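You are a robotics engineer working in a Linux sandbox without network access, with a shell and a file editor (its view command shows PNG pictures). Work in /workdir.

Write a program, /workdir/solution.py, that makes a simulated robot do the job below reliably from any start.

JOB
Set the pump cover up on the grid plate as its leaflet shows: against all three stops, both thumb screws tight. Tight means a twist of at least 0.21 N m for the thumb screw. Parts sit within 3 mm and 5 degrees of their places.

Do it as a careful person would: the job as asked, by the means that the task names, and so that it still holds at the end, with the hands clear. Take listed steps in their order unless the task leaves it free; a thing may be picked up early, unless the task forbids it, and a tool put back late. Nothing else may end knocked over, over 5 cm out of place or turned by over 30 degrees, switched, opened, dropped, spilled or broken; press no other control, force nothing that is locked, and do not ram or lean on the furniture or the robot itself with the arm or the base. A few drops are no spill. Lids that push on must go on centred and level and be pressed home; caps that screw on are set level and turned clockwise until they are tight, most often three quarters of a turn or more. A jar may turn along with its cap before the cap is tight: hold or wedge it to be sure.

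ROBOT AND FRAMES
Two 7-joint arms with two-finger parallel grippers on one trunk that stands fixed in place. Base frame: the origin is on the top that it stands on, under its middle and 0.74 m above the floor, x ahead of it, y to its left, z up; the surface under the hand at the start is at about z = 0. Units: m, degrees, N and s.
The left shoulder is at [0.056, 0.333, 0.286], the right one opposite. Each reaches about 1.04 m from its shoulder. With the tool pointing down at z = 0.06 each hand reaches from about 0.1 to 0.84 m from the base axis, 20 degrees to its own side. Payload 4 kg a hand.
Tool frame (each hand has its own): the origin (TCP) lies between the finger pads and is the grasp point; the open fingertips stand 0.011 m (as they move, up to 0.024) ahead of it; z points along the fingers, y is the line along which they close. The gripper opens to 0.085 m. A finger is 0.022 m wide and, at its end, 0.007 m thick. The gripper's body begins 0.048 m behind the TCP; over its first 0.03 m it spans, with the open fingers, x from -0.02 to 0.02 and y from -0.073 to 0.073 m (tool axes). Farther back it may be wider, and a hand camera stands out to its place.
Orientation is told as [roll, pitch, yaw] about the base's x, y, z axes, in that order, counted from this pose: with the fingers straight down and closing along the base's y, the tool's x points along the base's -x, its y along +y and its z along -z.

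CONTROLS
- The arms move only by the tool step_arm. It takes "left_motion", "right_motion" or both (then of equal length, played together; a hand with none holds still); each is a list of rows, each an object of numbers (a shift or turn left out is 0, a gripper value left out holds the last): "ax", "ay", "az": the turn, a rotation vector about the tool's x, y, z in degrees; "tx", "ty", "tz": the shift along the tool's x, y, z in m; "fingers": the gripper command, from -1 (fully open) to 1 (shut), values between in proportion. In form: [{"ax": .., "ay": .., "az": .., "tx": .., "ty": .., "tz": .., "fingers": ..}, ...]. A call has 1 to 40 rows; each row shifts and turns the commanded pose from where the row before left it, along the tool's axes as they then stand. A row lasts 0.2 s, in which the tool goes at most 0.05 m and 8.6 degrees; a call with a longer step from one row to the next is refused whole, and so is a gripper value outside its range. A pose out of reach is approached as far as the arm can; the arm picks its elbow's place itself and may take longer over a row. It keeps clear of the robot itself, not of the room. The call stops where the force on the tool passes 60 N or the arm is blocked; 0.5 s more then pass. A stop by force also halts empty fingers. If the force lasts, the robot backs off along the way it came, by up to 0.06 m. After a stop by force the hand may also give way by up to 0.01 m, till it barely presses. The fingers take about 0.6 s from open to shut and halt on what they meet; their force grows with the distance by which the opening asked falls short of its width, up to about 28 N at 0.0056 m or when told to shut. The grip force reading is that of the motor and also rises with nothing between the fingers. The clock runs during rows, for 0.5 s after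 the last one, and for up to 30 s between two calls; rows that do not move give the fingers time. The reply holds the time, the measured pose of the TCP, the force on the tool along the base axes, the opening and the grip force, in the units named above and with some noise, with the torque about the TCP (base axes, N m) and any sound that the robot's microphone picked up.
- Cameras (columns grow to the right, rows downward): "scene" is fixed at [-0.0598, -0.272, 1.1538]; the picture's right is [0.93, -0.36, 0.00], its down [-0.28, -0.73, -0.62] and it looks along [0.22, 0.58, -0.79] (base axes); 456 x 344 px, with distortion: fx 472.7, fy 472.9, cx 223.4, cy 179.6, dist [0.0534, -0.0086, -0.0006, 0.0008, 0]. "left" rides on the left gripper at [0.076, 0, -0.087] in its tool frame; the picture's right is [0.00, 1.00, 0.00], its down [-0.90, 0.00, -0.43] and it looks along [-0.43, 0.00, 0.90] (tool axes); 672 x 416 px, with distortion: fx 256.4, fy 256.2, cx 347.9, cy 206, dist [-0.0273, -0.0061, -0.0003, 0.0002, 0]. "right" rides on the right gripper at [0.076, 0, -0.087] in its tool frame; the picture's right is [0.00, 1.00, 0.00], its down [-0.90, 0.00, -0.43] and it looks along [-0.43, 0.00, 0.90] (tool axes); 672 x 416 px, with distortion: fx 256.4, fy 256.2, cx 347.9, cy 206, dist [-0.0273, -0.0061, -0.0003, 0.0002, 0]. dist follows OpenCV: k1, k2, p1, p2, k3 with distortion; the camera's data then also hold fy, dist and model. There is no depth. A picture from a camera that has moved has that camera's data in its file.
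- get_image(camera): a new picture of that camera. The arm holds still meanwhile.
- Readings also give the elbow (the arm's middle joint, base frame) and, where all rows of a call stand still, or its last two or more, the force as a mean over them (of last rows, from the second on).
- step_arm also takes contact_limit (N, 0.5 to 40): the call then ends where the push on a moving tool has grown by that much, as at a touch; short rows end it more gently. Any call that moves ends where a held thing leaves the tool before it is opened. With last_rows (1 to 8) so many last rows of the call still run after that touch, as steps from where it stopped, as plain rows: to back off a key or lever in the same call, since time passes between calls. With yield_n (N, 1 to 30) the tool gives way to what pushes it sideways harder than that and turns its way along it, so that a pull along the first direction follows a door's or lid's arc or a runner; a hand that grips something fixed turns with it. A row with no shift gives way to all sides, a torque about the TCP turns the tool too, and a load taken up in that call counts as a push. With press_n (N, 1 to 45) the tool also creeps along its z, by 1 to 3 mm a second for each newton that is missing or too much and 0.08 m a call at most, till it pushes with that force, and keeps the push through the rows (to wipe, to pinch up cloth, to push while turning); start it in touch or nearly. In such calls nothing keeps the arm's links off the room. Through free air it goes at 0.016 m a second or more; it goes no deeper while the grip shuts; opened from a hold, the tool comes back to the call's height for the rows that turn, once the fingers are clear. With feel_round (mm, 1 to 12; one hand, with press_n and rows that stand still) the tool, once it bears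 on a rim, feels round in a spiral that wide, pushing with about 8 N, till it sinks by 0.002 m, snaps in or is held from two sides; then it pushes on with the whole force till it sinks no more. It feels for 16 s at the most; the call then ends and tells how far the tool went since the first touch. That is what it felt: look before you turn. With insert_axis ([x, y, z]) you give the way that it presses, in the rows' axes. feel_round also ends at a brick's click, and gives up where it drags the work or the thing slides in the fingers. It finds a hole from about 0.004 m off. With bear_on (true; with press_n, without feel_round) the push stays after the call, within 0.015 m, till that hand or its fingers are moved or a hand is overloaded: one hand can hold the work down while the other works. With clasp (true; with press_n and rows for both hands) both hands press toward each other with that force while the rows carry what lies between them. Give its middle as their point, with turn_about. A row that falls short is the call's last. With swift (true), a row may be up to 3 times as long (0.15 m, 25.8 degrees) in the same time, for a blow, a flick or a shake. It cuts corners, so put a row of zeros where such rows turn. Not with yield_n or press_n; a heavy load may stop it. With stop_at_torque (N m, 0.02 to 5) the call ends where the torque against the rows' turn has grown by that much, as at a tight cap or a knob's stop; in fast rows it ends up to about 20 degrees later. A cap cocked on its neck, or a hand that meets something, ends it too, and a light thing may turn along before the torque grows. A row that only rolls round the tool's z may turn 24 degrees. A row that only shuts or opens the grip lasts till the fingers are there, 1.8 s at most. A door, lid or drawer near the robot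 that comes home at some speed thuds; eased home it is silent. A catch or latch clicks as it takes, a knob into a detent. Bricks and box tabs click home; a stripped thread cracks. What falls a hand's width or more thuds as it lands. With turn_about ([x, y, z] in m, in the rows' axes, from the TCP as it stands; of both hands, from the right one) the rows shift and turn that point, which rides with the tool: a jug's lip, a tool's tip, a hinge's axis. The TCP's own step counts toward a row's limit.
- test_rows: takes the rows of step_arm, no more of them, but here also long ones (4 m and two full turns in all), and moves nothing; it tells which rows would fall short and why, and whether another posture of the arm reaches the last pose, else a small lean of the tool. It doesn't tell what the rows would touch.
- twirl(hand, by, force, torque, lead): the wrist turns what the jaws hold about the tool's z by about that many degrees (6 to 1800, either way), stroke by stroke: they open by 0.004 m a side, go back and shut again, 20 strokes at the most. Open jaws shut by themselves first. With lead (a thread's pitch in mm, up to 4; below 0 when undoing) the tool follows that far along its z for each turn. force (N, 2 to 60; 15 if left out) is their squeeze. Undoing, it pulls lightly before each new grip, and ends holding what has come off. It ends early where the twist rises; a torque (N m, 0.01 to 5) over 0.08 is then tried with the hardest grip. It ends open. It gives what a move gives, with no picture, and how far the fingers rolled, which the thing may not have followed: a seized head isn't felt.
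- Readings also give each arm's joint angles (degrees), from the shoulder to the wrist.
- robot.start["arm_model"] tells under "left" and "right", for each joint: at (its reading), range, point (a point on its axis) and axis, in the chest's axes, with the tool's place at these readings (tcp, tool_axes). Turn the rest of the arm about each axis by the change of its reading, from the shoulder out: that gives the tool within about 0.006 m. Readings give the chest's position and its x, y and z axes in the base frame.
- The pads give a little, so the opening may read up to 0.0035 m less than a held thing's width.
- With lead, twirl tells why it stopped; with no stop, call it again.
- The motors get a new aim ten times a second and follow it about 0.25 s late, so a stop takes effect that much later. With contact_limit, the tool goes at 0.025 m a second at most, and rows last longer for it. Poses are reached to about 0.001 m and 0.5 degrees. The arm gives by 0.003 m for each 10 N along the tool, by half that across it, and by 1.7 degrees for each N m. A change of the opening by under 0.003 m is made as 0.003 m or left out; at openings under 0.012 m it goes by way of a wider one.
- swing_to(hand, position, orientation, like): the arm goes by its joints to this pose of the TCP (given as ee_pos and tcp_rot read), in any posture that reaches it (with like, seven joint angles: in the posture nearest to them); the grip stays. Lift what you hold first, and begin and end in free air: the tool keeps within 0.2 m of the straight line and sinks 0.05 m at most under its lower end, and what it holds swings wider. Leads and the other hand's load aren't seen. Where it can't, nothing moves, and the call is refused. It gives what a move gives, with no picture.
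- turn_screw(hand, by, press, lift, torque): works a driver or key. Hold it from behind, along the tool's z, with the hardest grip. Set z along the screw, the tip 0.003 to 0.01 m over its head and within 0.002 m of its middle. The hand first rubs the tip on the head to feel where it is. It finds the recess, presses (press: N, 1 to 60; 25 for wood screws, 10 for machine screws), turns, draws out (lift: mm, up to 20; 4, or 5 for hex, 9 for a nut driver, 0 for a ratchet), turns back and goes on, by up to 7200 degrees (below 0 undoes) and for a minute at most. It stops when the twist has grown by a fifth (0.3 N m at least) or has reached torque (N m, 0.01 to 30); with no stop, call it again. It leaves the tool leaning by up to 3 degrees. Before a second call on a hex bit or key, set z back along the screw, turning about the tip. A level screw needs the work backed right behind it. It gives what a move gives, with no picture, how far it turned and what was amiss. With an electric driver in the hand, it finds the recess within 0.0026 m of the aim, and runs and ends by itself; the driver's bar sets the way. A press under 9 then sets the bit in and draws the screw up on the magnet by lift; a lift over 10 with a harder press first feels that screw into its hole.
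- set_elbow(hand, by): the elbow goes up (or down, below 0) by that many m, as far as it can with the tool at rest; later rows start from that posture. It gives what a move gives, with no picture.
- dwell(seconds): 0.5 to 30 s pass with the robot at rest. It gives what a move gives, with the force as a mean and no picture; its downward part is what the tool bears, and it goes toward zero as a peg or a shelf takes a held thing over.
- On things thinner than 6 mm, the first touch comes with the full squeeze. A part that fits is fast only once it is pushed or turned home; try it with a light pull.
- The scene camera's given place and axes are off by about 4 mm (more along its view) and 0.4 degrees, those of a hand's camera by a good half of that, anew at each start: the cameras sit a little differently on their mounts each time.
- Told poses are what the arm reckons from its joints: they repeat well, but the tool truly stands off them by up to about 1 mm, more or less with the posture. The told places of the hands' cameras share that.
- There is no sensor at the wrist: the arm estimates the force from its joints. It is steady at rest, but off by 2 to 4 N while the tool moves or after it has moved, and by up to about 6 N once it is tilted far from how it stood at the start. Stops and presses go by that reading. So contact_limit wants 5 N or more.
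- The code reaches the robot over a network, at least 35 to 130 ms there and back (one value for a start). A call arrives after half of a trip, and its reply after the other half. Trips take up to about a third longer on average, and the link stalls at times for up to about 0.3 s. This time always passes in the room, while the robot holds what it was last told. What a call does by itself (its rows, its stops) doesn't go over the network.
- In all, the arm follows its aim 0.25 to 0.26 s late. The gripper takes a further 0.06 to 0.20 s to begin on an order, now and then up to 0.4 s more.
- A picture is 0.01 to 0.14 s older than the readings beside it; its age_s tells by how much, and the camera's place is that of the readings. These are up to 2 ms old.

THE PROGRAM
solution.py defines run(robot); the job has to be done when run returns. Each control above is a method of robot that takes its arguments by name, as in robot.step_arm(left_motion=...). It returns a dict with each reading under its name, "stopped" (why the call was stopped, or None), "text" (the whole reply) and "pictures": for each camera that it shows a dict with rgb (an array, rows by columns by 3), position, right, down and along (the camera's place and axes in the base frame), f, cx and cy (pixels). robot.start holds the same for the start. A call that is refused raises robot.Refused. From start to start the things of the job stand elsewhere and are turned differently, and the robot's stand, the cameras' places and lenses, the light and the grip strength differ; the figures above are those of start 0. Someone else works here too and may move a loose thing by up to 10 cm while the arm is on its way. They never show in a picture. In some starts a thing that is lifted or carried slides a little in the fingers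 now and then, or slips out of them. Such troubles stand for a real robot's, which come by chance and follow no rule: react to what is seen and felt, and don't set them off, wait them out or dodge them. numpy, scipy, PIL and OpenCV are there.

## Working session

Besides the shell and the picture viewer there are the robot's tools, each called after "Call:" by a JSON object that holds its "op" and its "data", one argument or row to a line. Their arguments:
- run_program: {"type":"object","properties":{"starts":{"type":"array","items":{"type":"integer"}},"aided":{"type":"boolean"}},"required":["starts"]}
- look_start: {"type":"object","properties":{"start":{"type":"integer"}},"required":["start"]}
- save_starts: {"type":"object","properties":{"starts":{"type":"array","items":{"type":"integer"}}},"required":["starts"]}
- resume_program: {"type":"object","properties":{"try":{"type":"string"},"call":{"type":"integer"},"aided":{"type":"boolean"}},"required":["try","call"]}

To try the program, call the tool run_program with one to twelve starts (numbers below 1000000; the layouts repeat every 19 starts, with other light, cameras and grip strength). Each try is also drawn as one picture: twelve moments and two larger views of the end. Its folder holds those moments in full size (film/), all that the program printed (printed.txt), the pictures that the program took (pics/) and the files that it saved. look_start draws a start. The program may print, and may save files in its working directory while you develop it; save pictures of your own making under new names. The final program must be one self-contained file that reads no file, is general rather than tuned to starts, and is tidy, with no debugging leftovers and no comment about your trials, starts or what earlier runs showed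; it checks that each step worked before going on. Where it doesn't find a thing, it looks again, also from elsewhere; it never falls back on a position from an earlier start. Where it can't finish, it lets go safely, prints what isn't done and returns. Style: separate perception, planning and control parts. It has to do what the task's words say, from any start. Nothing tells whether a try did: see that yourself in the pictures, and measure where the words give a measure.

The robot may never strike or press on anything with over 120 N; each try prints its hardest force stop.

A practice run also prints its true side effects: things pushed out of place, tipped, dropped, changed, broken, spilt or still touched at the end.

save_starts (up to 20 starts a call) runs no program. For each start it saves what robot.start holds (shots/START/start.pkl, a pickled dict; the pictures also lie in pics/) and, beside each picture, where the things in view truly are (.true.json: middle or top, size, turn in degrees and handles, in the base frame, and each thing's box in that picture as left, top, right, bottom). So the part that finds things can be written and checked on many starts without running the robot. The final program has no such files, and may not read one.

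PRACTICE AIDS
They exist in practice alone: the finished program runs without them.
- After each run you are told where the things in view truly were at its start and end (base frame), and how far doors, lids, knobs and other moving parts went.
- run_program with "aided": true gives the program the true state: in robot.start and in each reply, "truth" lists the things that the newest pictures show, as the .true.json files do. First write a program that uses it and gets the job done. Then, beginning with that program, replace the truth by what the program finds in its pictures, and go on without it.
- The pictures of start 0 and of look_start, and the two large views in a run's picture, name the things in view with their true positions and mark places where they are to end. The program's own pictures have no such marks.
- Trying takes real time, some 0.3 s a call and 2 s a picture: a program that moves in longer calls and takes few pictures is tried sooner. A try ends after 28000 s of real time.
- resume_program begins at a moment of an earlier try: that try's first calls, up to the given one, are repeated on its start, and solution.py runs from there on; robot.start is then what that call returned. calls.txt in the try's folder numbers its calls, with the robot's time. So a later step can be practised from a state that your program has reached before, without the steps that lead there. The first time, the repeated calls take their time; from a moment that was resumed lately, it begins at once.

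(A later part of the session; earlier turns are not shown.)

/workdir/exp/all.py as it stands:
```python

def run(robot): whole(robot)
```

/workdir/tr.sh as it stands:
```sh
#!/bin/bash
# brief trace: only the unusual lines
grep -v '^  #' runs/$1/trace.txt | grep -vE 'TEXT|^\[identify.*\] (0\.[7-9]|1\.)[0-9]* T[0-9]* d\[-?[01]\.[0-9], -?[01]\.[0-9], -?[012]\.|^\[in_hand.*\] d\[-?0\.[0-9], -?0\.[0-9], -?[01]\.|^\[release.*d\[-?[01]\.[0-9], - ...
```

Call:
{"op": "run_program", "data": {
  "starts": [45,50,40,38,47,56,44,49]
}}

```text
start 45: the program ran to its end; ended at 3117 s after 1009 calls; force stops 0; side effects: none; picture: runs/021_start45/film.png
truly, at the start (base frame, m): blue rest middle [0.277, 0.69, 0.017], turned -179.0 degrees; blue rest middle [0.13, 0.458, 0.017], turned -164.0 degrees; blue rest middle [0.116, 0.681, 0.017], turned -111.0 degrees; red stop middle [0.163, 0.578, 0.026], turned 118.0 degrees; red stop middle [0.376, 0.672, 0.026], turned 46.0 degrees; red stop middle [0.456, 0.529, 0.026], turned 56.0 degrees; cast pump cover middle [0.478, 0.4, 0.017], turned -88.0 degrees; green heel post middle [0.26, 0.067, 0.026], turned 111.0 degrees; target tower middle [0.218, 0.161, 0.041], turned 178.0 degrees; clamp strap middle [0.495, 0.667, 0.006], turned -35.0 degrees; green heel post middle [0.431, 0.158, 0.026], turned 122.0 degrees; target tower middle [0.238, 0.245, 0.041], turned -155.0 degrees; clamp strap middle [0.478, 0.216, 0.006], turned -154.0 degrees; thumb screw middle [0.35, 0.252, 0.019], turned -22.0 degrees; thumb screw middle [0.323, 0.122, 0.039], turned -90.0 degrees; camera lens middle [0.323, 0.027, 0.021], turned -90.0 degrees
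truly, at the end (base frame, m): red stop middle [0.373, 0.4, 0.029], turned 36.0 degrees; red stop middle [0.374, 0.34, 0.029], turned 11.0 degrees; red stop middle [0.343, 0.431, 0.029], turned 38.0 degrees; cast pump cover middle [0.319, 0.371, 0.053], turned -89.0 degrees; green heel post middle [0.313, 0.281, 0.029], turned -167.0 degrees; target tower middle [0.373, 0.46, 0.044], turned -150.0 degrees; clamp strap middle [0.313, 0.307, 0.05], turned -92.0 degrees; green heel post middle [0.313, 0.46, 0.029], turned -133.0 degrees; target tower middle [0.373, 0.28, 0.044], turned -90.0 degrees; clamp strap middle [0.313, 0.433, 0.05], turned 90.0 degrees; thumb screw middle [0.313, 0.31, 0.045], turned 45.0 degrees; thumb screw middle [0.313, 0.43, 0.045], turned -107.0 degrees
Setback: the fingers do not hold the strap.
Setback: the thumb screw is not in the fingers as it should be.
Setback: the fingers do not hold the thumb screw.
Setback: a thumb screw did not stay where it was put.
The pump cover is set up.

start 50: the program ran to its end; ended at 1885 s after 836 calls; force stops 0; side effects: none; picture: runs/021_start50/film.png
truly, at the start (base frame, m): blue rest middle [0.283, 0.531, 0.017], turned -34.0 degrees; blue rest middle [0.133, 0.604, 0.017], turned 58.0 degrees; blue rest middle [0.459, 0.703, 0.017], turned -16.0 degrees; red stop middle [0.093, 0.643, 0.026], turned -61.0 degrees; red stop middle [0.307, 0.696, 0.026], turned 110.0 degrees; red stop middle [0.37, 0.525, 0.026], turned 90.0 degrees; cast pump cover middle [0.457, 0.447, 0.017], turned -161.0 degrees; green heel post middle [0.198, 0.44, 0.026], turned -22.0 degrees; target tower middle [0.504, 0.285, 0.041], turned 73.0 degrees; clamp strap middle [0.19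, 0.293, 0.006], turned 105.0 degrees; green heel post middle [0.505, 0.13, 0.026], turned 117.0 degrees; target tower middle [0.176, 0.158, 0.011], turned 161.0 degrees; clamp strap middle [0.438, 0.233, 0.006], turned -153.0 degrees; thumb screw middle [0.34, 0.25, 0.018], turned -52.0 degrees; thumb screw middle [0.278, 0.088, 0.039], turned -90.0 degrees; camera lens middle [0.323, 0.027, 0.021], turned -90.0 degrees
truly, at the end (base frame, m): blue rest middle [0.283, 0.4, 0.019], turned 29.0 degrees; red stop middle [0.373, 0.4, 0.029], turned 133.0 degrees; red stop middle [0.373, 0.34, 0.029], turned 118.0 degrees; red stop middle [0.343, 0.431, 0.029], turned 77.0 degrees; cast pump cover middle [0.319, 0.371, 0.053], turned -90.0 degrees; green heel post middle [0.313, 0.281, 0.029], turned 23.0 degrees; target tower middle [0.373, 0.46, 0.044], turned 90.0 degrees; clamp strap middle [0.313, 0.434, 0.05], turned 90.0 degrees; green heel post middle [0.313, 0.46, 0.029], turned -108.0 degrees; target tower middle [0.373, 0.28, 0.044], turned -150.0 degrees; clamp strap middle [0.313, 0.307, 0.05], turned -91.0 degrees; thumb screw middle [0.313, 0.31, 0.045], turned 179.0 degrees; thumb screw middle [0.313, 0.43, 0.045], turned -127.0 degrees
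Setback: the left arm was stopped: stopped (left hand): the held thing left the tool; the commanded pose is now the measured one.
Setback: the right hand was stopped: stopped in row 3 (right hand): the held thing left the tool; the commanded pose is now the measured one.
Setback: a strap was not lifted.
Setback: the hand met something on its way to a strap.
Setback: the thumb screw is not in the fingers as it should be.
The pump cover is set up.

start 40: the program ran to its end; ended at 1534 s after 660 calls; force stops 0; side effects: none; picture: runs/021_start40/film.png
truly, at the start (base frame, m): blue rest middle [0.3, 0.755, 0.017], turned 143.0 degrees; blue rest middle [0.579, 0.691, 0.017], turned -109.0 degrees; blue rest middle [0.362, 0.741, 0.017], turned 50.0 degrees; red stop middle [0.17, 0.594, 0.008], turned 167.0 degrees; red stop middle [0.415, 0.766, 0.026], turned -36.0 degrees; red stop middle [0.429, 0.58, 0.026], turned 152.0 degrees; cast pump cover middle [0.467, 0.412, 0.017], turned -84.0 degrees; green heel post middle [0.162, 0.207, 0.026], turned -40.0 degrees; target tower middle [0.407, 0.271, 0.041], turned -175.0 degrees; clamp strap middle [0.476, 0.674, 0.006], turned 7.0 degrees; green heel post middle [0.184, 0.435, 0.026], turned 166.0 degrees; target tower middle [0.483, 0.324, 0.041], turned 104.0 degrees; clamp strap middle [0.498, 0.245, 0.006], turned 54.0 degrees; thumb screw middle [0.307, 0.31, 0.02], turned 171.0 degrees; thumb screw middle [0.293, 0.148, 0.039], turned -82.0 degrees; rest and stop holder middle [0.234, 0.659, 0.01], turned -103.0 degrees
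truly, at the end (base frame, m): red stop middle [0.373, 0.39, 0.029], turned -145.0 degrees; red stop middle [0.374, 0.45, 0.029], turned 24.0 degrees; red stop middle [0.343, 0.48, 0.029], turned 137.0 degrees; cast pump cover middle [0.319, 0.421, 0.053], turned -90.0 degrees; green heel post middle [0.313, 0.33, 0.029], turned -100.0 degrees; target tower middle [0.373, 0.51, 0.044], turned -90.0 degrees; clamp strap middle [0.314, 0.484, 0.05], turned 91.0 degrees; green heel post middle [0.313, 0.51, 0.029], turned -117.0 degrees; target tower middle [0.373, 0.33, 0.044], turned 90.0 degrees; clamp strap middle [0.313, 0.355, 0.05], turned -89.0 degrees; thumb screw middle [0.313, 0.36, 0.045], turned -97.0 degrees; thumb screw middle [0.313, 0.48, 0.045], turned -28.0 degrees
Setback: the fingers do not hold the rest.
The pump cover is set up.

start 38: the program ran to its end; ended at 1721 s after 783 calls; force stops 0; side effects: none; picture: runs/021_start38/film.png
truly, at the start (base frame, m): blue rest middle [0.146, 0.619, 0.017], turned 109.0 degrees; blue rest middle [0.469, 0.574, 0.017], turned -12.0 degrees; blue rest middle [0.399, 0.786, 0.017], turned 136.0 degrees; red stop middle [0.214, 0.66, 0.026], turned -32.0 degrees; red stop middle [0.259, 0.763, 0.008], turned 176.0 degrees; red stop middle [0.392, 0.614, 0.026], turned -149.0 degrees; cast pump cover middle [0.456, 0.457, 0.017], turned -57.0 degrees; green heel post middle [0.436, 0.172, 0.026], turned -45.0 degrees; target tower middle [0.238, 0.337, 0.041], turned -54.0 degrees; clamp strap middle [0.361, 0.334, 0.006], turned -16.0 degrees; green heel post middle [0.488, 0.193, 0.026], turned 88.0 degrees; target tower middle [0.219, 0.409, 0.041], turned -22.0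 degrees; clamp strap middle [0.476, 0.654, 0.006], turned -103.0 degrees; thumb screw middle [0.31, 0.261, 0.039], turned -101.0 degrees; thumb screw middle [0.299, 0.206, 0.039], turned -101.0 degrees; camera lens middle [0.323, 0.065, 0.021], turned -90.0 degrees
truly, at the end (base frame, m): red stop middle [0.343, 0.53, 0.029], turned -60.0 degrees; red stop middle [0.373, 0.44, 0.029], turned 169.0 degrees; red stop middle [0.373, 0.5, 0.029], turned -134.0 degrees; cast pump cover middle [0.319, 0.471, 0.053], turned -90.0 degrees; green heel post middle [0.313, 0.38, 0.029], turned -45.0 degrees; target tower middle [0.373, 0.56, 0.044], turned -30.0 degrees; clamp strap middle [0.314, 0.534, 0.05], turned 91.0 degrees; green heel post middle [0.313, 0.56, 0.029], turned 59.0 degrees; target tower middle [0.373, 0.38, 0.044], turned -90.0 degrees; clamp strap middle [0.313, 0.406, 0.05], turned -89.0 degrees; thumb screw middle [0.313, 0.41, 0.045], turned -105.0 degrees; thumb screw middle [0.313, 0.53, 0.045], turned -78.0 degrees
Setback: a stop did not go into its place.
The pump cover is set up.

start 47: the program ran to its end; ended at 1764 s after 725 calls; force stops 0; side effects: none; picture: runs/021_start47/film.png
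truly, at the start (base frame, m): blue rest middle [0.446, 0.687, 0.017], turned -130.0 degrees; blue rest middle [0.233, 0.724, 0.01], turned 7.0 degrees; blue rest middle [0.141, 0.427, 0.017], turned 103.0 degrees; red stop middle [0.185, 0.567, 0.026], turned 17.0 degrees; red stop middle [0.288, 0.683, 0.033], turned -83.0 degrees; red stop middle [0.33, 0.553, 0.026], turned 174.0 degrees; cast pump cover middle [0.427, 0.434, 0.017], turned -95.0 degrees; green heel post middle [0.356, 0.552, 0.009], turned 159.0 degrees; target tower middle [0.175, 0.211, 0.041], turned -92.0 degrees; clamp strap middle [0.434, 0.604, 0.006], turned -29.0 degrees; green heel post middle [0.413, 0.326, 0.026], turned 50.0 degrees; target tower middle [0.145, 0.347, 0.041], turned -23.0 degrees; clamp strap middle [0.405, 0.157, 0.006], turned 83.0 degrees; thumb screw middle [0.206, 0.27, 0.01], turned 116.0 degrees; thumb screw middle [0.262, 0.131, 0.01], turned 148.0 degrees; camera lens middle [0.273, 0.015, 0.021], turned -90.0 degrees
truly, at the end (base frame, m): red stop middle [0.323, 0.39, 0.029], turned -29.0 degrees; red stop middle [0.323, 0.45, 0.029], turned -127.0 degrees; red stop middle [0.293, 0.48, 0.029], turned 159.0 degrees; cast pump cover middle [0.269, 0.421, 0.053], turned -90.0 degrees; green heel post middle [0.263, 0.33, 0.029], turned -29.0 degrees; target tower middle [0.323, 0.51, 0.044], turned -90.0 degrees; clamp strap middle [0.264, 0.356, 0.05], turned -91.0 degrees; green heel post middle [0.263, 0.51, 0.029], turned 35.0 degrees; target tower middle [0.323, 0.33, 0.044], turned -90.0 degrees; clamp strap middle [0.262, 0.484, 0.05], turned 90.0 degrees; thumb screw middle [0.263, 0.36, 0.045], turned -68.0 degrees; thumb screw middle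 [0.263, 0.48, 0.045], turned 99.0 degrees
Setback: a heel post did not stay where it was put.
The pump cover is set up.

start 56: the program ran to its end; ended at 1769 s after 823 calls; force stops 0; side effects: none; picture: runs/021_start56/film.png
truly, at the start (base frame, m): blue rest middle [0.342, 0.268, 0.017], turned 167.0 degrees; blue rest middle [0.138, -0.057, 0.017], turned -16.0 degrees; blue rest middle [0.106, 0.043, 0.017], turned 1.0 degrees; red stop middle [0.076, 0.086, 0.026], turned -112.0 degrees; red stop middle [0.164, 0.399, 0.026], turned -128.0 degrees; red stop middle [0.356, 0.224, 0.026], turned 45.0 degrees; cast pump cover middle [0.363, 0.039, 0.017], turned -96.0 degrees; green heel post middle [0.42, -0.1, 0.026], turned 127.0 degrees; target tower middle [0.311, 0.188, 0.041], turned 66.0 degrees; clamp strap middle [0.378, 0.411, 0.006], turned 3.0 degrees; green heel post middle [0.122, 0.116, 0.026], turned 102.0 degrees; target tower middle [0.336, -0.103, 0.041], turned -12.0 degrees; clamp strap middle [0.268, -0.062, 0.006], turned -2.0 degrees; thumb screw middle [0.107, -0.134, 0.039], turned -102.0 degrees; thumb screw middle [0.333, -0.171, 0.01], turned 4.0 degrees; rest and stop holder middle [0.223, 0.29, 0.01], turned -90.0 degrees
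truly, at the end (base frame, m): blue rest middle [0.183, 0.1, 0.019], turned -29.0 degrees; red stop middle [0.274, 0.1, 0.029], turned -157.0 degrees; red stop middle [0.273, 0.04, 0.029], turned -98.0 degrees; red stop middle [0.243, 0.131, 0.029], turned 76.0 degrees; cast pump cover middle [0.219, 0.072, 0.053], turned -91.0 degrees; green heel post middle [0.213, -0.02, 0.029], turned -174.0 degrees; target tower middle [0.273, 0.16, 0.044], turned 90.0 degrees; clamp strap middle [0.213, 0.006, 0.05], turned -91.0 degrees; green heel post middle [0.213, 0.16, 0.029], turned 72.0 degrees; target tower middle [0.273, -0.02, 0.044], turned -30.0 degrees; clamp strap middle [0.213, 0.134, 0.05], turned 90.0 degrees; thumb screw middle [0.213, 0.13, 0.045], turned -96.0 degrees; thumb screw middle [0.213, 0.01, 0.045], turned 18.0 degrees
Setback: a rest did not stay where it was put.
Setback: the hand met something on its way to a strap.
Setback: the hand met something on its way to a strap.
Setback: the hand met something on its way to a strap.
Setback: there is no clear way for the left arm.
Setback: a thumb screw did not stay where it was put.
The pump cover is set up.

start 44: the program ran to its end; ended at 960 s after 419 calls; force stops 0; side effects: none; picture: runs/021_start44/film.png
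truly, at the start (base frame, m): blue rest middle [0.471, 0.658, 0.017], turned -54.0 degrees; blue rest middle [0.343, 0.758, 0.017], turned 31.0 degrees; blue rest middle [0.446, 0.501, 0.017], turned -144.0 degrees; red stop middle [0.1, 0.621, 0.026], turned 153.0 degrees; red stop middle [0.172, 0.675, 0.026], turned -173.0 degrees; red stop middle [0.451, 0.551, 0.008], turned 169.0 degrees; cast pump cover middle [0.478, 0.365, 0.017], turned -89.0 degrees; green heel post middle [0.414, 0.304, 0.009], turned -131.0 degrees; target tower middle [0.23, 0.188, 0.041], turned 56.0 degrees; clamp strap middle [0.45, 0.46, 0.006], turned 177.0 degrees; green heel post middle [0.449, 0.23, 0.009], turned -133.0 degrees; target tower middle [0.202, 0.133, 0.041], turned 37.0 degrees; clamp strap middle [0.48, 0.172, 0.006], turned 48.0 degrees; thumb screw middle [0.291, 0.275, 0.01], turned 110.0 degrees; thumb screw middle [0.336, 0.17, 0.039], turned -91.0 degrees; camera lens middle [0.323, 0.077, 0.021], turned -90.0 degrees
truly, at the end (base frame, m): blue rest middle [0.343, 0.45, 0.02], turned -95.0 degrees; blue rest middle [0.283, 0.45, 0.02], turned 121.0 degrees; blue rest middle [0.313, 0.39, 0.02], turned -6.0 degrees; red stop middle [0.372, 0.451, 0.029], turned 78.0 degrees; red stop middle [0.342, 0.48, 0.029], turned 143.0 degrees; red stop middle [0.418, 0.398, 0.008], turned 139.0 degrees; cast pump cover middle [0.479, 0.364, 0.017], turned -89.0 degrees; green heel post middle [0.414, 0.304, 0.009], turned -131.0 degrees; target tower middle [0.23, 0.188, 0.041], turned 56.0 degrees; clamp strap middle [0.45, 0.46, 0.006], turned 177.0 degrees; green heel post middle [0.449, 0.23, 0.009], turned -133.0 degrees; target tower middle [0.202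, 0.133, 0.041], turned 37.0 degrees; clamp strap middle [0.48, 0.172, 0.006], turned 48.0 degrees; thumb screw middle [0.291, 0.275, 0.01], turned 110.0 degrees; thumb screw middle [0.336, 0.17, 0.039], turned -91.0 degrees
Setback: the left arm was stopped: stopped (left hand): the held thing left the tool; the commanded pose is now the measured one.
The pump cover is not set up: no way was found to bring the stop at hole (1, 2) into place.
Not in place: stop at hole (1, 2), heel post at hole (-3, 0), heel post at hole (3, 0), cover at hole (0, 0), strap at hole (-2, 0), strap at hole (2, 0), thumb screw at hole (-2, 0), thumb screw at hole (2, 0), tower at hole (-3, 2), tower at hole (3, 2).
Not tight: thumb screw at hole (-2, 0), thumb screw at hole (2, 0).

start 49: the program ran to its end; ended at 1588 s after 701 calls; force stops 0; side effects: none; picture: runs/021_start49/film.png
truly, at the start (base frame, m): blue rest middle [0.289, 0.432, 0.017], turned -33.0 degrees; blue rest middle [0.069, 0.424, 0.017], turned -86.0 degrees; blue rest middle [0.126, 0.178, 0.017], turned -154.0 degrees; red stop middle [0.074, 0.222, 0.026], turned 16.0 degrees; red stop middle [0.25, 0.414, 0.008], turned -179.0 degrees; red stop middle [0.225, 0.27, 0.026], turned 55.0 degrees; cast pump cover middle [0.42, 0.128, 0.017], turned -82.0 degrees; green heel post middle [0.395, -0.088, 0.026], turned 28.0 degrees; target tower middle [0.214, -0.007, 0.041], turned 17.0 degrees; clamp strap middle [0.418, 0.332, 0.006], turned 158.0 degrees; green heel post middle [0.376, -0.039, 0.026], turned -40.0 degrees; target tower middle [0.153, -0.088, 0.041], turned -146.0 degrees; clamp strap middle [0.443, 0.238, 0.006], turned 172.0 degrees; thumb screw middle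 [0.267, -0.042, 0.01], turned -103.0 degrees; thumb screw middle [0.273, -0.128, 0.039], turned -90.0 degrees; set-up leaflet middle [0.594, 0.076, 0.133], turned -90.0 degrees
truly, at the end (base frame, m): red stop middle [0.323, 0.15, 0.029], turned -57.0 degrees; red stop middle [0.323, 0.09, 0.029], turned 42.0 degrees; red stop middle [0.293, 0.181, 0.029], turned 56.0 degrees; cast pump cover middle [0.269, 0.122, 0.053], turned -90.0 degrees; green heel post middle [0.263, 0.03, 0.029], turned 57.0 degrees; target tower middle [0.323, 0.21, 0.044], turned 30.0 degrees; clamp strap middle [0.263, 0.056, 0.05], turned -90.0 degrees; green heel post middle [0.263, 0.21, 0.029], turned -9.0 degrees; target tower middle [0.323, 0.03, 0.044], turned -150.0 degrees; clamp strap middle [0.263, 0.184, 0.05], turned 90.0 degrees; thumb screw middle [0.263, 0.06, 0.045], turned -90.0 degrees; thumb screw middle [0.263, 0.18, 0.045], turned -131.0 degrees
Setback: a thumb screw did not stay where it was put.
The pump cover is set up.
```

```bash
cd /workdir; grep NOTE runs/021*/trace.txt | cut -c1-220; grep -h CRASH runs/021*/trace.txt; ./tr.sh 021_start44 230
```

```text
runs/021_start44/trace.txt:NOTE 264 ['heard: thud']
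[take_stock 30.6s] 18 views,2 holders; rest [-238,159,7]; rest [-81,133,-6] T180; rest [-338,29,6]; stop [-137,139,-8] T90; stop [-201,-212,16]; stop [-255,-141,15];  post [190,136,-7] T90;  post [117,103,-7] T90; cover [56,164,-8]; strap [-40,138,-10]; strap [249,168,-10]; screw [144,4,-2] T80; screw [250,23,48]; tower [232,-82,43]; tower [287,-111,44] T0 missing []
42 > l rest (-0.238,0.159) T0 -> (-1,1) w20 lean 0/0 gap 8.0/8.0 cost 1.6
[in_hand 0.1s] d[0.0,0.1,5.4] r[0.0,0.0,0.0] like 0.97 agree 0.95
67 > l rest (-0.338,0.029) T0 -> (-1,-1) w20 lean -15/-15 gap 8.0/8.0 cost 3.3
89 > l rest (-0.081,0.133) T180 -> bench w20 lean -30/60 gap 6.0/3.3 cost 7.0
[sighted 3.2s] l rest (-0.082,0.133) T180 -> bench w20 lean -30/60 gap 6.0/3.3 cost 6.7
118 > l rest (-0.211,0.140) T90 -> bench w20 lean -0/0 gap 8.0/8.0 cost 5.1
145 > l rest (-0.280,0.139) T90 -> (1,0) w20 lean -30/60 gap 8.0/8.0 cost 5.2
174 > l stop (-0.255,-0.141) T0 -> (-2,1) w16 lean -0/0 gap 8.0/8.0 cost 1.6
197 > l stop (-0.201,-0.212) T0 -> (-1,2) w16 lean -0/0 gap 8.0/8.0 cost 2.1
218 > l stop (-0.137,0.139) T90 -> bench w16 lean -0/0 gap 8.0/8.0 cost 5.4
243 > l stop (-0.170,-0.181) T90 -> (1,2) w16 lean -30/60 gap 8.0/8.0 cost 5.1
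NOTE 264 ['heard: thud']
PRINT Setback: the left arm was stopped: stopped (left hand): the held thing left the tool; the commanded pose is now the measured one.
[search_near 0.9s]  post [190,136,-7] T90;  post [117,103,-7] T90; cover [56,164,-8]; strap [-40,138,-10]; strap [249,168,-10]; screw [144,4,-2] T80; screw [250,23,48]; tower [232,-82,43]; tower [287,-111,44]; stop [27,100,-8] T90
[search_near 0.1s]  post [190,136,-7] T90;  post [117,103,-7] T90; cover [56,164,-8]; strap [-40,138,-10]; strap [249,168,-10]; screw [144,4,-2] T80; screw [250,23,48]; tower [232,-82,43]; tower [287,-111,44]; stop [27,100,-8] T90
[inspect 2.5s] stop[-0.2,-0.0,-0.6]0.1 stop[-0.3,-0.2,-0.2]0.1
276 > NONE
[take_stock 21.9s] 11 views,2 holders missing []
303 > NONE
[take_stock 26.0s] 11 views,2 holders missing []
330 > NONE
[take_stock 23.0s] 12 views,2 holders missing []
362 > NONE
[take_stock 21.9s] 12 views,2 holders missing []
394 > NONE
[take_stock 24.2s] 10 views,2 holders missing []
PRINT The pump cover is not set up: no way was found to bring the stop (1,2) into place.
```

```bash
cd /workdir; cat src/36_holds.py src/38_moves.py
```

```text
# ======================================================================================
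# Planning: ways to hold a part, and room for the hand
# ======================================================================================

@dataclass(frozen=True, eq=False)
class Zone:
    """Where the pads can bear on a part, in millimetres: they close along the y of a frame on it."""
    width: float
    zs: tuple
    xs: tuple = (0, 0)
    frame: Pose = ORIGIN
    cost: float = 0.0
    leans: tuple = tuple(range(-150, 151, 15))


def spun(degrees, x=0.0):
    return level_pose(x * MM, 0, 0, np.radians(degrees))


def endwise(low, high, zs=(-3, 3), xs=(-3, 3)):
    """The zone on two faces that lie across a round part's axis at these heights."""
    return Zone(high - low, zs, xs, Pose((low + high) / 2 * MM * UP, turn_about(0, np.pi / 2)), 2.0, (0,))


SLANTS = tuple(range(-60, 61, 15))
ZONES = {
    REST: [Zone(19.6, (13, 32)), Zone(7.4, (1, 12), cost=1.0), endwise(0, 33)],
    STOP: [Zone(15.8, (13, 48)), Zone(7.4, (1, 12), cost=1.5), endwise(0, 51)],
    POST: [Zone(17.8, (13, 40)), endwise(0, 52)],
    TOWER: [Zone(26, (59.5, 75), (-6, 6)), Zone(30, (59.5, 75), frame=spun(30), cost=1.0), Zone(9.8, (17, 54), cost=0.6)],
    SCREW: [Zone(28, (57, 68)), Zone(15.8, (46, 57), cost=0.5), Zone(7.6, (15, 46), cost=0.8),
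            endwise(57, 69, (7, 14), (-6, 6))],
    STRAP: [Zone(20, (0, 11.8), (-30, 38), leans=SLANTS), Zone(20, (0, 11.8), (-38, 30), spun(180), leans=SLANTS)]
           + [Zone(71.7, (0, 11.8), (-8, 8), spun(spin, 4.05), 2.5, SLANTS) for spin in (90, 270)]
           + [Zone(11.8, (-10, 10), (-34, 34), Pose(STRAP.middle, turn_about(0, np.pi / 2)) * spun(spin), 1.0, SLANTS)
              for spin in (0, 180)],
    COVER: [Zone(33.6, (12, 34), frame=spun(spin), cost=0.8 * (spin % 180 != 90), leans=SLANTS[1:-1])
            for spin in range(0, 360, 45)]}
STEEPEST = np.radians(62)
STAND_OFF = 0.08
PAD_HALF_WIDTH, PAD_LENGTH, PALM = 0.011, 0.037, -0.048


@dataclass(frozen=True, eq=False)
class Holds:
    """Places of the TCP in a part's frame that share one orientation and one opening."""
    width: float
    R: np.ndarray
    places: np.ndarray
    costs: np.ndarray


@lru_cache(maxsize=None)
def holds_of(kind):
    """The ways to hold a part so that the pads bear well on it and nothing else of the hand touches it."""
    families = []
    for zone, lean in ((zone, lean) for zone in ZONES[kind] for lean in zone.leans):
        R, width, tip = zone.frame.R @ tool_turn(0, np.radians(lean)), zone.width * MM, fingertip(zone.width * MM)
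        contact = zone.frame([(x * MM, 0, z * MM) for x in np.arange(zone.xs[0], zone.xs[1] + 1, 2)
                              for z in np.arange(zone.zs[0], zone.zs[1] + .1, 1)])
        places = zone.frame([(x * MM, 0, z * MM) for x in np.arange(zone.xs[0] - 28, zone.xs[1] + 29, 2)
                             for z in np.arange(zone.zs[0] - 29, zone.zs[1] + 29, 2)])
        x, _, z = np.moveaxis((contact - places[:, None]) @ R, -1, 0)
        depth = np.minimum(PAD_HALF_WIDTH - np.abs(x), np.minimum(tip - z, z - tip + PAD_LENGTH))
        length = np.max([np.where(depth > 0.001, a, -1).max(1) - np.where(depth > 0.001, a, 1).min(1)
                         for a in (x, z)], 0)
        depth = depth.max(1)
        good = (length > 0.0055) & (depth > 0.003)
        places, length, depth = places[good], length[good], depth[good]
        x, y, z = np.moveaxis((kind.some_skin(2500) - places[:, None]) @ R, -1, 0)
        between = (((np.abs(x) < PAD_HALF_WIDTH + 0.002) & (z < tip + 0.002))
                   | ((np.abs(x) < 0.022) & (z < tip - PAD_LENGTH + 0.001)))
        good = ~(between & ((np.abs(y) > width / 2 + 0.0006) | (z < PALM + 0.004))).any(1)
        costs = zone.cost + 0.008 / (length + 0.001) + 0.004 / depth + 0.7 * (kind.flat and lean != 0)
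        if kind is STRAP:
            costs += 15 * np.abs(places[:, 0] - 0.024)
        if good.any():
            families.append(Holds(width, R, places[good], costs[good]))
    return families


def spins_of(kind, pose):
    """The poses that look the same as this one; for a round part, a ring of them."""
    R = pose.R
    if kind is STRAP and tilt_of(pose) > 30:
        return [pose, centred(kind, pose(kind.middle), R @ turn_about(0, np.pi))]
    if not kind.facets:
        across = level_across(pose) if 15 < tilt_of(pose) < 165 else unit(np.cross(pose.axis, [1.0, 0.0, 0.0]))
        R = np.column_stack([np.cross(across, pose.axis), across, pose.axis])
    count = kind.facets or 24
    return [Pose(pose.p, R @ turn_about(2, 2 * np.pi * i / count)) for i in range(count)]


class Clearance:
    """How far it is sideways from a point to the nearest thing that stands as high as it."""
    CELL, STEP, FAR = 0.001, 0.002, 0.1
    TIGHT = 0.0015

    def __init__(self, plate, points):
        corners = plate([BENCH_LOW - 0.03, BENCH_HIGH + [0.13, 0.03, 0]])[:, :2]
        self.low = np.array([*corners.min(0), -self.STEP])
        self.size = np.array([self.CELL, self.CELL, self.STEP])
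        self.shape = np.array([*np.ptp(corners, axis=0) / self.CELL, 55], int)
        ground = self.low + flat_grid(*(np.arange(count) + 0.5 for count in self.shape[:2]), 1) * self.size
        heights = np.minimum(room_heights(plate, ground), 1).astype(np.float32)
        np.maximum.at(heights, self.cells(points)[:2], points[:, 2].astype(np.float32))
        heights = cv2.morphologyEx(heights, cv2.MORPH_CLOSE, np.ones((3, 3), np.uint8))
        self.room = np.zeros(self.shape[[2, 0, 1]], np.uint8)
        for level in range(1, self.shape[2]):
            free = (heights < (level - 1) * self.STEP + 0.0005).astype(np.uint8)
            self.room[level] = 2 * np.minimum(cv2.distanceTransform(free, cv2.DIST_L2, 5), self.FAR / self.CELL)

    def cells(self, points):
        index = np.clip((points - self.low) / self.size, 0, self.shape - 1).astype(np.int32)
        return index[..., 0], index[..., 1], index[..., 2]

    def beside(self, points):
        i, j, level = self.cells(points)
        return (self.room[level, i, j] - 1.0) * self.CELL / 2

    def for_hand(self, width, R, places, margin=0.0, coarseness=1):
        """The room round a hand that is just open enough for this width, at each place."""
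        points, gaps = hand_skin(width + 2 * self.TIGHT, coarseness)
        points = points @ R.T - (gaps[:, None] + margin) * UP
        points = points[np.argsort(points[:, 2])]
        room = self.beside(places[:, None] + points[:8]).min(1)
        points = points[points[:, 2] + places[:, 2].min() < self.shape[2] * self.STEP]
        alive = room >= self.TIGHT
        if len(points) and alive.any():
            room[alive] = self.beside(places[alive, None] + points).min(1)
        return room

    def cost(self, width, R, places, exact):
        """What the lack of room costs at each place; infinite where the hand does not fit."""
        room = self.for_hand(width, R, places, coarseness=1 if exact else 4)
        fits = room >= self.TIGHT
        if exact and fits.any() and R[2, 2] > -0.98:
            for back in (STAND_OFF / 3, STAND_OFF):
                room[fits] = np.minimum(room, self.for_hand(width, R, places - back * R[:, 2]))[fits]
            fits = room >= self.TIGHT
        cost = np.where(fits, 0.008 / (np.maximum(room, 0) + self.TIGHT), np.inf)
        if fits.any():
            cost[fits] += 0.5 * (self.for_hand(width, R, places[fits], 0.002, coarseness=4) < self.TIGHT)
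        return cost

    def opening(self, width, tool):
        """The opening that leaves as much room inside the fingers as outside them."""
        room = self.for_hand(width, tool.R, tool.p[None])[0]
        return width + 2 * float(np.clip((self.TIGHT + room) / 2, 0.002, 0.008))


# ======================================================================================
# Planning: which part goes where, and in which hand
# ======================================================================================

@dataclass(frozen=True, eq=False)
class Stance:
    """How the hand stands at one end of a move."""
    part_pose: Pose
    tool: Pose
    posture: np.ndarray
    opening: float

    @property
    def stand_off(self):
        return self.tool.shifted(-STAND_OFF * self.tool.axis)


@dataclass(frozen=True, eq=False)
class Goal:
    """A pose to bring a part to: in a seat of the plate, or else on the bench."""
    pose: Pose
    seat: Seat = None


@dataclass(frozen=True, eq=False)
class Move:
    arm: object
    part: Part
    source: object      # the part itself, or the station that it is thought to be at
    goal: Goal
    width: float
    pick: Stance
    place: Stance
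    cost: float


def cheapest(moves):
    return min((move for move in moves if move), key=lambda move: move.cost, default=None)


class Planner:
    """Plans moves for the bench as it is now. Each arm comes with its free space, and the
    setbacks are (arm, tool pose) pairs that did not work."""
    EASY = 8.5

    def __init__(self, bench, spaces, setbacks):
        self.bench, self.spaces, self.setbacks = bench, spaces, setbacks
        self.maps = {}

    def clearance(self, *without):
        if without not in self.maps:
            self.maps = {without: Clearance(self.bench.plate, self.bench.obstacles(without))}
        return self.maps[without]

    def reach(self, arm, p, R, rise=TRAVEL_FLOOR + 0.02):
        """Postures from which the arm can come in to these tool poses from travelling height, and rise
        that far from them: each with the index of its pose, and a cost."""
        space, chain = self.spaces[arm], arm.chain
        q, index = chain.postures(p, R, FEW_SWIVELS)
        cost = np.zeros(len(q))
        for back, lift in ((0, 0), (STAND_OFF, 0), (STAND_OFF, None), (0, rise)):
            lift = np.maximum(space.floor_lift(q) + 0.01, 0)[:, None] if lift is None else lift
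            q, reached = chain.solve(q, p[index] - back * R[index, :, 2] + lift * UP, R[index], rounds=5)
            gaps = space.gaps(q)
            cost = cost + 0.4 * strain(chain, q) + np.interp(gaps, [0, 0.012, 0.035], [1.1, 0.25, 0])
            good = reached & (chain.slack(q) > MIN_SLACK) & (gaps > 0.001)
            q, index, cost = q[good], index[good], cost[good]
        for failed, tool in self.setbacks:
            if failed is arm:
                near = np.linalg.norm(p - tool.p, axis=-1) < 0.03
                cost += 1.5 * (near & ((R * tool.R).sum((1, 2)) > 2.85))[index]
        return q, index, cost

    def carry(self, arm, picks, places, costs):
        """The best way between two sets of tool poses, given a table of costs for their pairs: the
        whole cost, and at each end the index of the pose and the posture. None if there is no way."""
        (q0, index0, cost0), (q1, index1, cost1) = self.reach(arm, *picks), self.reach(arm, *places)
        cost0 = cost0 + 0.08 * travel(arm.posture, q0)
        total = costs[index0][:, index1] + cost0[:, None] + cost1 + 0.15 * travel(q0[:, None], q1)
        if not np.isfinite(total).any():
            return None
        a, b = np.unravel_index(np.argsort(total, axis=None)[:240:2], total.shape)
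        total = total[a, b] + self.spaces[arm].detour(q0[a], q1[b])
        a, b = a[total.argmin()], b[total.argmin()]
        return total.min(), (index0[a], q0[a]), (index1[b], q1[b])

    def transfer(self, part, goals, stations=(), without=(), limit=np.inf):
        """The cheapest move that takes a part straight to one of these goals, or None. It starts where
        the part is, or else at one of the stations; some other parts may be thought away."""
        clearance = self.clearance(part, *without)
        starts = [(pose, start) for start in stations or [part] for pose in spins_of(part.kind, start.pose)]
        ends = [(pose, goal) for goal in goals for pose in spins_of(part.kind, goal.pose)]
        families = []
        for holds in holds_of(part.kind):
            picks, places = self.handy(holds, starts, 0.2 if stations else 0.72), self.handy(holds, ends, 0.2)
            if picks and places:
                least = holds.costs.min() + sum(min(way[2] for way in ways) for ways in (picks, places))
                families.append((least, holds, picks, places))
        best = None
        for least, *family in sorted(families, key=lambda family: family[0]):
            if least + 1.5 < (best.cost if best else limit):
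                best = cheapest([best, self.best_of(part, clearance, *family)])
        return best

    @staticmethod
    def handy(holds, poses, most_roll):
        """Of these (pose, goal) pairs, those that keep the hand upright enough, each with a cost."""
        ways = []
        for pose, goal in poses:
            R = pose.R @ holds.R
            tilt, roll = angle_between(R[:, 2], -UP), abs(R[2, 1])
            if tilt < STEEPEST and roll < most_roll:
                ways.append((pose, goal, 1.1 * tilt + 2 * roll))
        return ways

    def best_of(self, part, clearance, holds, *both):
        """The cheapest move with one family of holds and these ways to pick and to place."""
        places, costs, both = holds.places, holds.costs, list(both)
        for exact in (False, True):
            tables = []
            for end, ways in enumerate(both):
                table = np.array([clearance.cost(holds.width, pose.R @ holds.R, pose(places), exact) + cost
                                  for pose, _, cost in ways])
                useful = np.isfinite(table).any(1)
                if not useful.any():
                    return None
                both[end] = list(itertools.compress(ways, useful))
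                tables.append(table[useful])
            if not exact:
                worth = [costs + tables[0].min(0) + tables[1].min(0)]
                worth += [worth[0] - table.min(0).clip(0, 9) + table.clip(0, 9).mean(0) for table in tables]
                keep = np.unique(np.argsort(worth, axis=1)[:, :6])
                places, costs = places[keep], costs[keep]
        costs = costs + tables[0][:, None] + tables[1]
        tools = [(np.array([pose(places[i]) for (pose, *_), i in zip(ways, table.argmin(1))]),
                  np.array([pose.R @ holds.R for pose, *_ in ways])) for ways, table in zip(both, tables)]
        moves = []
        for arm in self.spaces:
            way = self.carry(arm, *tools, costs.min(-1))
            if way:
                cost, (i, q0), (j, q1) = way
                hold, stances = Pose(places[costs[i, j].argmin()], holds.R), []
                for (pose, *_), q in ((both[0][i], q0), (both[1][j], q1)):
                    stances.append(Stance(pose, pose * hold, q, clearance.opening(holds.width, pose * hold)))
                moves.append(Move(arm, part, both[0][i][1], both[1][j][1], holds.width, *stances, cost))
        return cheapest(moves)

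    def room_to_roll(self, arm, q, p, R, roll):
        """The least gap while the tool rolls from these postures, which swings the elbow round."""
        gaps = np.full(len(q), np.inf)
        for share in np.linspace(0, 1.25, 8):
            q, reached = arm.chain.solve(q, p, R @ turn_about(2, share * roll))
            gaps = np.minimum(gaps, np.where(reached & (arm.chain.slack(q) > MIN_SLACK), self.spaces[arm].gaps(q), -1))
        return gaps

    def upright_over(self, point, roll):
        """For rolling the tool straight over a point: the best arm, its tool pose, the shift and turn that
        lead back from there, and the posture at that end. At the edge of an arm's reach the tool comes
        in leaning, and may have to keep a little of that lean."""
        options = []
        slants = [(0, 0)] + [(side * kept, side * 0.2) for side in (1, -1) for kept in np.radians([0, 1.5, 3])]
        for arm, (kept, lean) in itertools.product(self.spaces, slants):
            across = unit(np.cross(UP, point - arm.chain.shoulder))
            back = np.concatenate([0.06 * UP, lean * across])
            R = rotation(kept * across) @ tool_turn(np.radians(range(0, 360, 30)))
            q, index, costs = self.reach(arm, np.tile(point + back[:3], (len(R), 1)), rotation(back[3:]) @ R, rise=0)
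            low, _ = arm.chain.solve(q, point, R[index], rounds=12)
            gaps = self.room_to_roll(arm, low, point, R[index], roll)
            costs += (strain(arm.chain, low) + 0.08 * travel(arm.posture, q) + 80 * abs(kept) + 4 * abs(lean)
                      + np.interp(gaps, [0, 0.05], [3, 0]))
            options += [(costs[i], arm, Pose(point, R[index[i]]), back, q[i]) for i in np.flatnonzero(gaps > 0.001)]
        if not options:
            raise Setback("neither arm reaches there")
        return min(options, key=lambda option: option[0])[1:]

    def spare_holes(self, part):
        """Goals in the free holes along the plate's front."""
        if part.kind.flat:
            return []
        depth = -PLATE_TOP if part.kind is SCREW else -PEG_LENGTH
        goals = [self.goal_of(Seat(part.kind, hole, depth)) for hole in SPARE_HOLES]
        return [goal for goal in goals if not self.in_the_way(Part(part.kind, goal.pose), 0.012)][:3]

    def spare_spots(self, part, shun=(), awkward=False):
        """Goals on the roomiest free spots of the bench, where a flat part lies on its face and a round
        one on its side; or else the awkward way, a strap on its edge and a round part on its head."""
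        plate, kind = self.bench.plate, part.kind
        tilt = turn_about(int(not kind.flat), np.radians(([0, 90] if kind.flat else [kind.lying, 180])[awkward]))
        spots = plate(flat_grid(np.arange(-0.28, 0.27, 0.01), np.arange(-0.3, 0.15, 0.01), 0.001 - PLATE_TOP))
        spots = spots.reshape(-1, 3)
        room = self.clearance(part).beside(spots)
        posts = np.array([*(arm.chain.base for arm in self.spaces), MAST_BALLS[0, :3], *shun])
        apart = np.linalg.norm((spots - posts[:, None])[..., :2], axis=-1)
        room = np.minimum(room, apart.min(0) - 0.08)
        cramped = np.maximum(0.33 - apart[:len(self.spaces)].min(0), 0)
        worth = np.where(room > np.linalg.norm(kind.corners - kind.middle, axis=1).max() + 0.005,
                         room - 0.08 * np.linalg.norm(spots - part.middle, axis=1) - 0.4 * cramped, -1)
        goals = []
        for _ in range(4):
            if worth.max() == -1:
                break
            spot = spots[worth.argmax()]
            worth[np.linalg.norm(spots - spot, axis=1) < 0.07] = -1
            for yaw in np.radians(range(0, 360, 360 if awkward and not kind.flat else 30)):
                pose = centred(kind, spot, turn_about(2, yaw) @ tilt)
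                goals.append(Goal(pose.shifted(-pose(kind.corners)[:, 2].min() * UP)))
        return goals

    def goal_of(self, seat):
        return Goal(self.bench.plate * seat.pose, seat)

    def in_the_way(self, part, gap):
        """The movable parts that lie over this one."""
        return [other for other in self.bench.movable() if other is not part and part.lies_under(other, gap)]

    def set_aside(self, part, shun):
        """A move that takes a part, or first what lies on it, to somewhere far from these points."""
        for _ in range(3):
            part = max([part, *self.in_the_way(part, -0.0015)], key=lambda other: other.middle[2])
        holes = [goal for goal in self.spare_holes(part)
                 if all(np.linalg.norm(goal.pose.p - point) > 0.06 for point in shun)]
        return ((part.kind is not SCREW and holes and self.transfer(part, holes))
                or self.transfer(part, self.spare_spots(part, shun) + holes))

    def by_way_of(self, part, stations, goals):
        """A move to a station from which the part can go on to one of the goals, at the cost of both.
        By turns, the station is tried that is best for the one move and for the other."""
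        best, stations = None, list(stations)
        for turn in range(min(12, len(stations))):
            if turn % 2:
                onward = self.transfer(part, goals, stations)
                if onward is None:
                    break
                station = onward.source
                move = self.transfer(part, [station])
            else:
                move = self.transfer(part, stations)
                if move is None:
                    break
                station = move.goal
                onward = self.transfer(part, goals, [station])
            stations.remove(station)
            best = cheapest([best, move and onward and replace(move, cost=move.cost + onward.cost - 3)])
            if best and (turn or best.cost < self.EASY - 2):
                break
        return best

    def laying_down(self, part):
        """For a round part on its head or a strap on its edge, a move on the way to its lying on the bench."""
        if tilt_of(part.pose) < (30 if part.kind is STRAP else 135):
            return None
        spots = self.spare_spots(part)
        return self.transfer(part, spots) or self.by_way_of(part, self.spare_spots(part, awkward=True), spots)

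    def making_room(self, part, goals):
        """A move that takes away a neighbour which keeps the hand from the part or from its goal."""
        ends = [part.middle, goals[0].pose.p]

        def distance(other):
            return min(np.linalg.norm(other.middle - end) for end in ends)

        near = sorted((other for other in self.bench.loose() if other is not part and distance(other) < 0.12),
                      key=distance)
        for crowd in [[other] for other in near[:3]] + [near] * (len(near) > 1):
            onward = self.transfer(part, goals, without=crowd)
            for other in crowd if onward else []:
                move = self.set_aside(other, ends)
                if move:
                    return replace(move, cost=move.cost + onward.cost - 3)
        return None

    def towards(self, seat):
        """The next move on the way to filling a seat, or None."""
        goal = self.goal_of(seat)
        if seat is COVER_SEAT and self.bench.cover_on_rests():
            return self.transfer(self.bench.cover_on_rests(), [goal])
        parts = [part for part in self.bench.loose() if part.kind is seat.kind]
        blockers = self.in_the_way(Part(seat.kind, goal.pose), 0.022 if seat.kind in (COVER, SCREW) else 0.003)
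        if any(blocker not in parts for blocker in blockers) or len(blockers) > 1:
            return cheapest(self.set_aside(blocker, [goal.pose.p]) for blocker in blockers)
        parts = blockers or parts
        free = [part for part in parts if not self.in_the_way(part, -0.0015)]
        if not free:
            return cheapest(self.set_aside(other, [part.middle, goal.pose.p])
                            for part in parts for other in self.in_the_way(part, -0.0015))
        best = None
        for part in sorted(free, key=lambda part: tilt_of(part.pose)):
            best = cheapest([best, self.transfer(part, [goal], limit=best.cost if best else np.inf)])
        for part in free:
            holes = self.spare_holes(part)
            for plan in (lambda: self.by_way_of(part, holes, [goal]),
                         lambda: self.making_room(part, [goal, *holes]),
                         lambda: self.by_way_of(part, self.spare_spots(part), [goal, *holes])):
                if best is None or best.cost > self.EASY:
                    best = cheapest([best, plan()])
        return best or cheapest(map(self.laying_down, free))
```

```bash
cd /workdir; cat t9.py; cat rs.py; ls runs/021_start44/ck; ls runs/021_start44/pics | tail -70 | head -30
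```

```text
from rs import *
run,ck=sys.argv[1].split('/'); job=job_at(run,int(ck)); b=job.bench
print(G['_loose'](b)); seat=b.first_gap(); print(seat)
P=job.planner()
import functools
def spy(name):
    f=getattr(Planner,name)
    def g(s,part,*a,**k):
        t=time.process_time(); r=f(s,part,*a,**k)
        print('  '*(name=='transfer'),name,part.kind.name,b.plate.inverse()(part.middle).round(3),len(a[0]),'w/o',len(k.get('without',[])),'from',len(a[1]) if len(a)>1 else 0,'->',r and dev.describe(r,b,G)+str(b.plate.inverse()(r.goal.pose.p).round(3)),f'{time.process_time()-t:.1f}s')
        return r
    setattr(Planner,name,g)
for n in('transfer','by_way_of','making_room','set_aside'): spy(n)
m=P.towards(seat); print(m and dev.describe(m,b,G))
T=b.plate.inverse()(b.clutter.tops()); T=T[T[:,0]<.3]
im=np.full((900,800,3),255,np.uint8)
pt=lambda p:(int((p[0]+.4)*1000),int((.45-p[1])*1000))
for p in b.plate.inverse()(b.obstacles([]))[::3]: cv2.circle(im,pt(p),0,(150,150,150))
for p in T: cv2.circle(im,pt(p),1,(0,0,255))
cv2.imwrite('v/a.png',im)
# restore checkpoints offline, with the current code
import sys,types,os,time
src=''.join(open(f'/workdir/src/{f}').read() for f in sorted(os.listdir('/workdir/src')) if f.endswith('.py'))+open('/workdir/exp/spies.py').read()
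m=types.ModuleType('<run_path>'); sys.modules['<run_path>']=m; G=m.__dict__; exec(compile(src,'/tmp/all.py','exec'),G); open('/tmp/all.py','w').write(src)
globals().update({k:v for k,v in G.items() if not k.startswith('__') and k!='run'})
np.set_printoptions(precision=4,suppress=True,linewidth=170)
_L={}
def log(run):
    if run not in _L: _L[run]=dev.load('/workdir/runs/'+run)
    return _L[run]
def first_call(run):
    import re
    return int(re.search(r'#(\d+) ',open(f'/workdir/runs/{run}/trace.txt').read()).group(1))
def calls(run): 
    L=[l for l in log(run)[1:] if isinstance(l[2],dict)]; n=first_call(run)
    return {n+i:l for i,l in enumerate(L)}
def job_at(run,n): return dev.restore(f'/workdir/runs/{run}/ck/{n}.gz',G,None)
def views(run,job,*ns):
    V={}
    for a in job.rig.arms: a.read(log(run)[0][2])
    for n,(name,kw,o) in calls(run).items():
        if n>max(ns): break
        for a in job.rig.arms: a.read(o)
        if n in ns and name=='get_image':
            a=job.rig.arms[kw['camera']=='right']; v=View(a.camera,o['pictures'][a.side],a.pose,a.opening); v.arm=a; v.n=n; v.truth=o.get('truth'); V[n]=v
    return list(V.values())
def tile(ims,n,f='/workdir/v/a.png'):
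    h=max(i.shape[0] for i in ims);w=max(i.shape[1] for i in ims)
    ims=[cv2.copyMakeBorder(i,0,h-i.shape[0],0,w-i.shape[1],0) for i in ims]
    ims=ims+[ims[0]*0]*(-len(ims)%n)
    cv2.imwrite(f,np.vstack([np.hstack(ims[i:i+n]) for i in range(0,len(ims),n)]))
def overlay(v,parts,centre=None,half=0.05,size=300,paint=None):
    centre=parts[0].middle if centre is None else centre
    c=v.pixels(centre);h=half*v.scale(centre);k=size/2/h
    M=np.array([[k,0,size/2-k*c[0]],[0,k,size/2-k*c[1]]])
    im=cv2.warpAffine(v.rgb[:,:,::-1] if paint is None else np.dstack([v.paints[paint]]*3),M,(size,size),flags=cv2.INTER_CUBIC)
    for part in parts:
        for p in outline(part.kind,part.pose,v.facing(part,parts),True).pixels: cv2.circle(im,tuple(int(round(x*8)) for x in M@[*p,1]),5,(255,0,255),-1,cv2.LINE_AA,3)
    cv2.putText(im,str(getattr(v,'n','')),(5,20),0,.6,(255,0,255),2)
    return im
118.gz
145.gz
174.gz
197.gz
218.gz
243.gz
276.gz
303.gz
330.gz
362.gz
394.gz
419.gz
42.gz
67.gz
89.gz
370_right.json
370_right.png
375_left.json
375_left.png
377_left.json
377_left.png
379_left.json
379_left.png
381_left.json
381_left.png
383_left.json
383_left.png
385_left.json
385_left.png
387_left.json
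387_left.png
390_left.json
390_left.png
393_left.json
393_left.png
396_left.json
396_left.png
401_right.json
401_right.png
404_right.json
404_right.png
408_left.json
408_left.png
410_left.json
410_left.png
```

```bash
cd /workdir; OMP_NUM_THREADS=1 python t9.py 021_start44/276; cp v/a.png v/b.png; ls runs/021_start44/pics | grep png | tr '\n' ' ' | cut -c 600-1400
```

```text
 post [190, 136, -7] T90;  post [117, 103, -7] T90; cover [56, 164, -8] T0; strap [-40, 138, -10] T0; strap [249, 168, -10] T0; screw [144, 4, -2] T80; screw [250, 23, 48] T0; tower [232, -82, 43] T0; tower [287, -111, 44] T0; stop [27, 100, -8] T90 missing []
stop at hole (1, 2)
   transfer stop [ 0.027  0.1   -0.008] 1 w/o 0 from 0 -> None 1.7s
   transfer stop [ 0.027  0.1   -0.008] 3 w/o 0 from 0 -> None 0.3s
 by_way_of stop [ 0.027  0.1   -0.008] 3 w/o 0 from 1 -> None 0.3s
   transfer stop [ 0.027  0.1   -0.008] 4 w/o 1 from 0 -> None 1.5s
   transfer stop [ 0.027  0.1   -0.008] 4 w/o 1 from 0 -> None 1.1s
   transfer stop [ 0.027  0.1   -0.008] 4 w/o 1 from 0 -> None 1.0s
   transfer stop [ 0.027  0.1   -0.008] 4 w/o 3 from 0 -> None 1.0s
 making_room stop [ 0.027  0.1   -0.008] 4 w/o 0 from 0 -> None 4.5s
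   transfer stop [ 0.027  0.1   -0.008] 48 w/o 0 from 0 -> None 0.8s
 by_way_of stop [ 0.027  0.1   -0.008] 48 w/o 0 from 4 -> None 0.8s
None
.png 189_left.png 196_left.png 204_left.png 208_left.png 212_left.png 218_left.png 223_left.png 228_left.png 230_left.png 235_left.png 240_left.png 245_left.png 251_left.png 253_left.png 257_left.png 262_left.png 267_left.png 273_left.png 278_left.png 284_left.png 286_left.png 291_left.png 296_left.png 306_left.png 309_left.png 311_left.png 313_left.png 316_left.png 318_left.png 320_left.png 322_left.png 324_left.png 327_left.png 329_left.png 331_left.png 334_left.png 337_left.png 341_right.png 346_left.png 348_left.png 350_left.png 352_left.png 354_left.png 356_left.png 359_left.png 361_left.png 363_left.png 366_left.png 370_right.png 375_left.png 377_left.png 379_left.png 381_left.png 383_left.png 385_left.png 387_left.png 390_left.png 393_left.png 396_left.png 401_right.png 404_right.png
```

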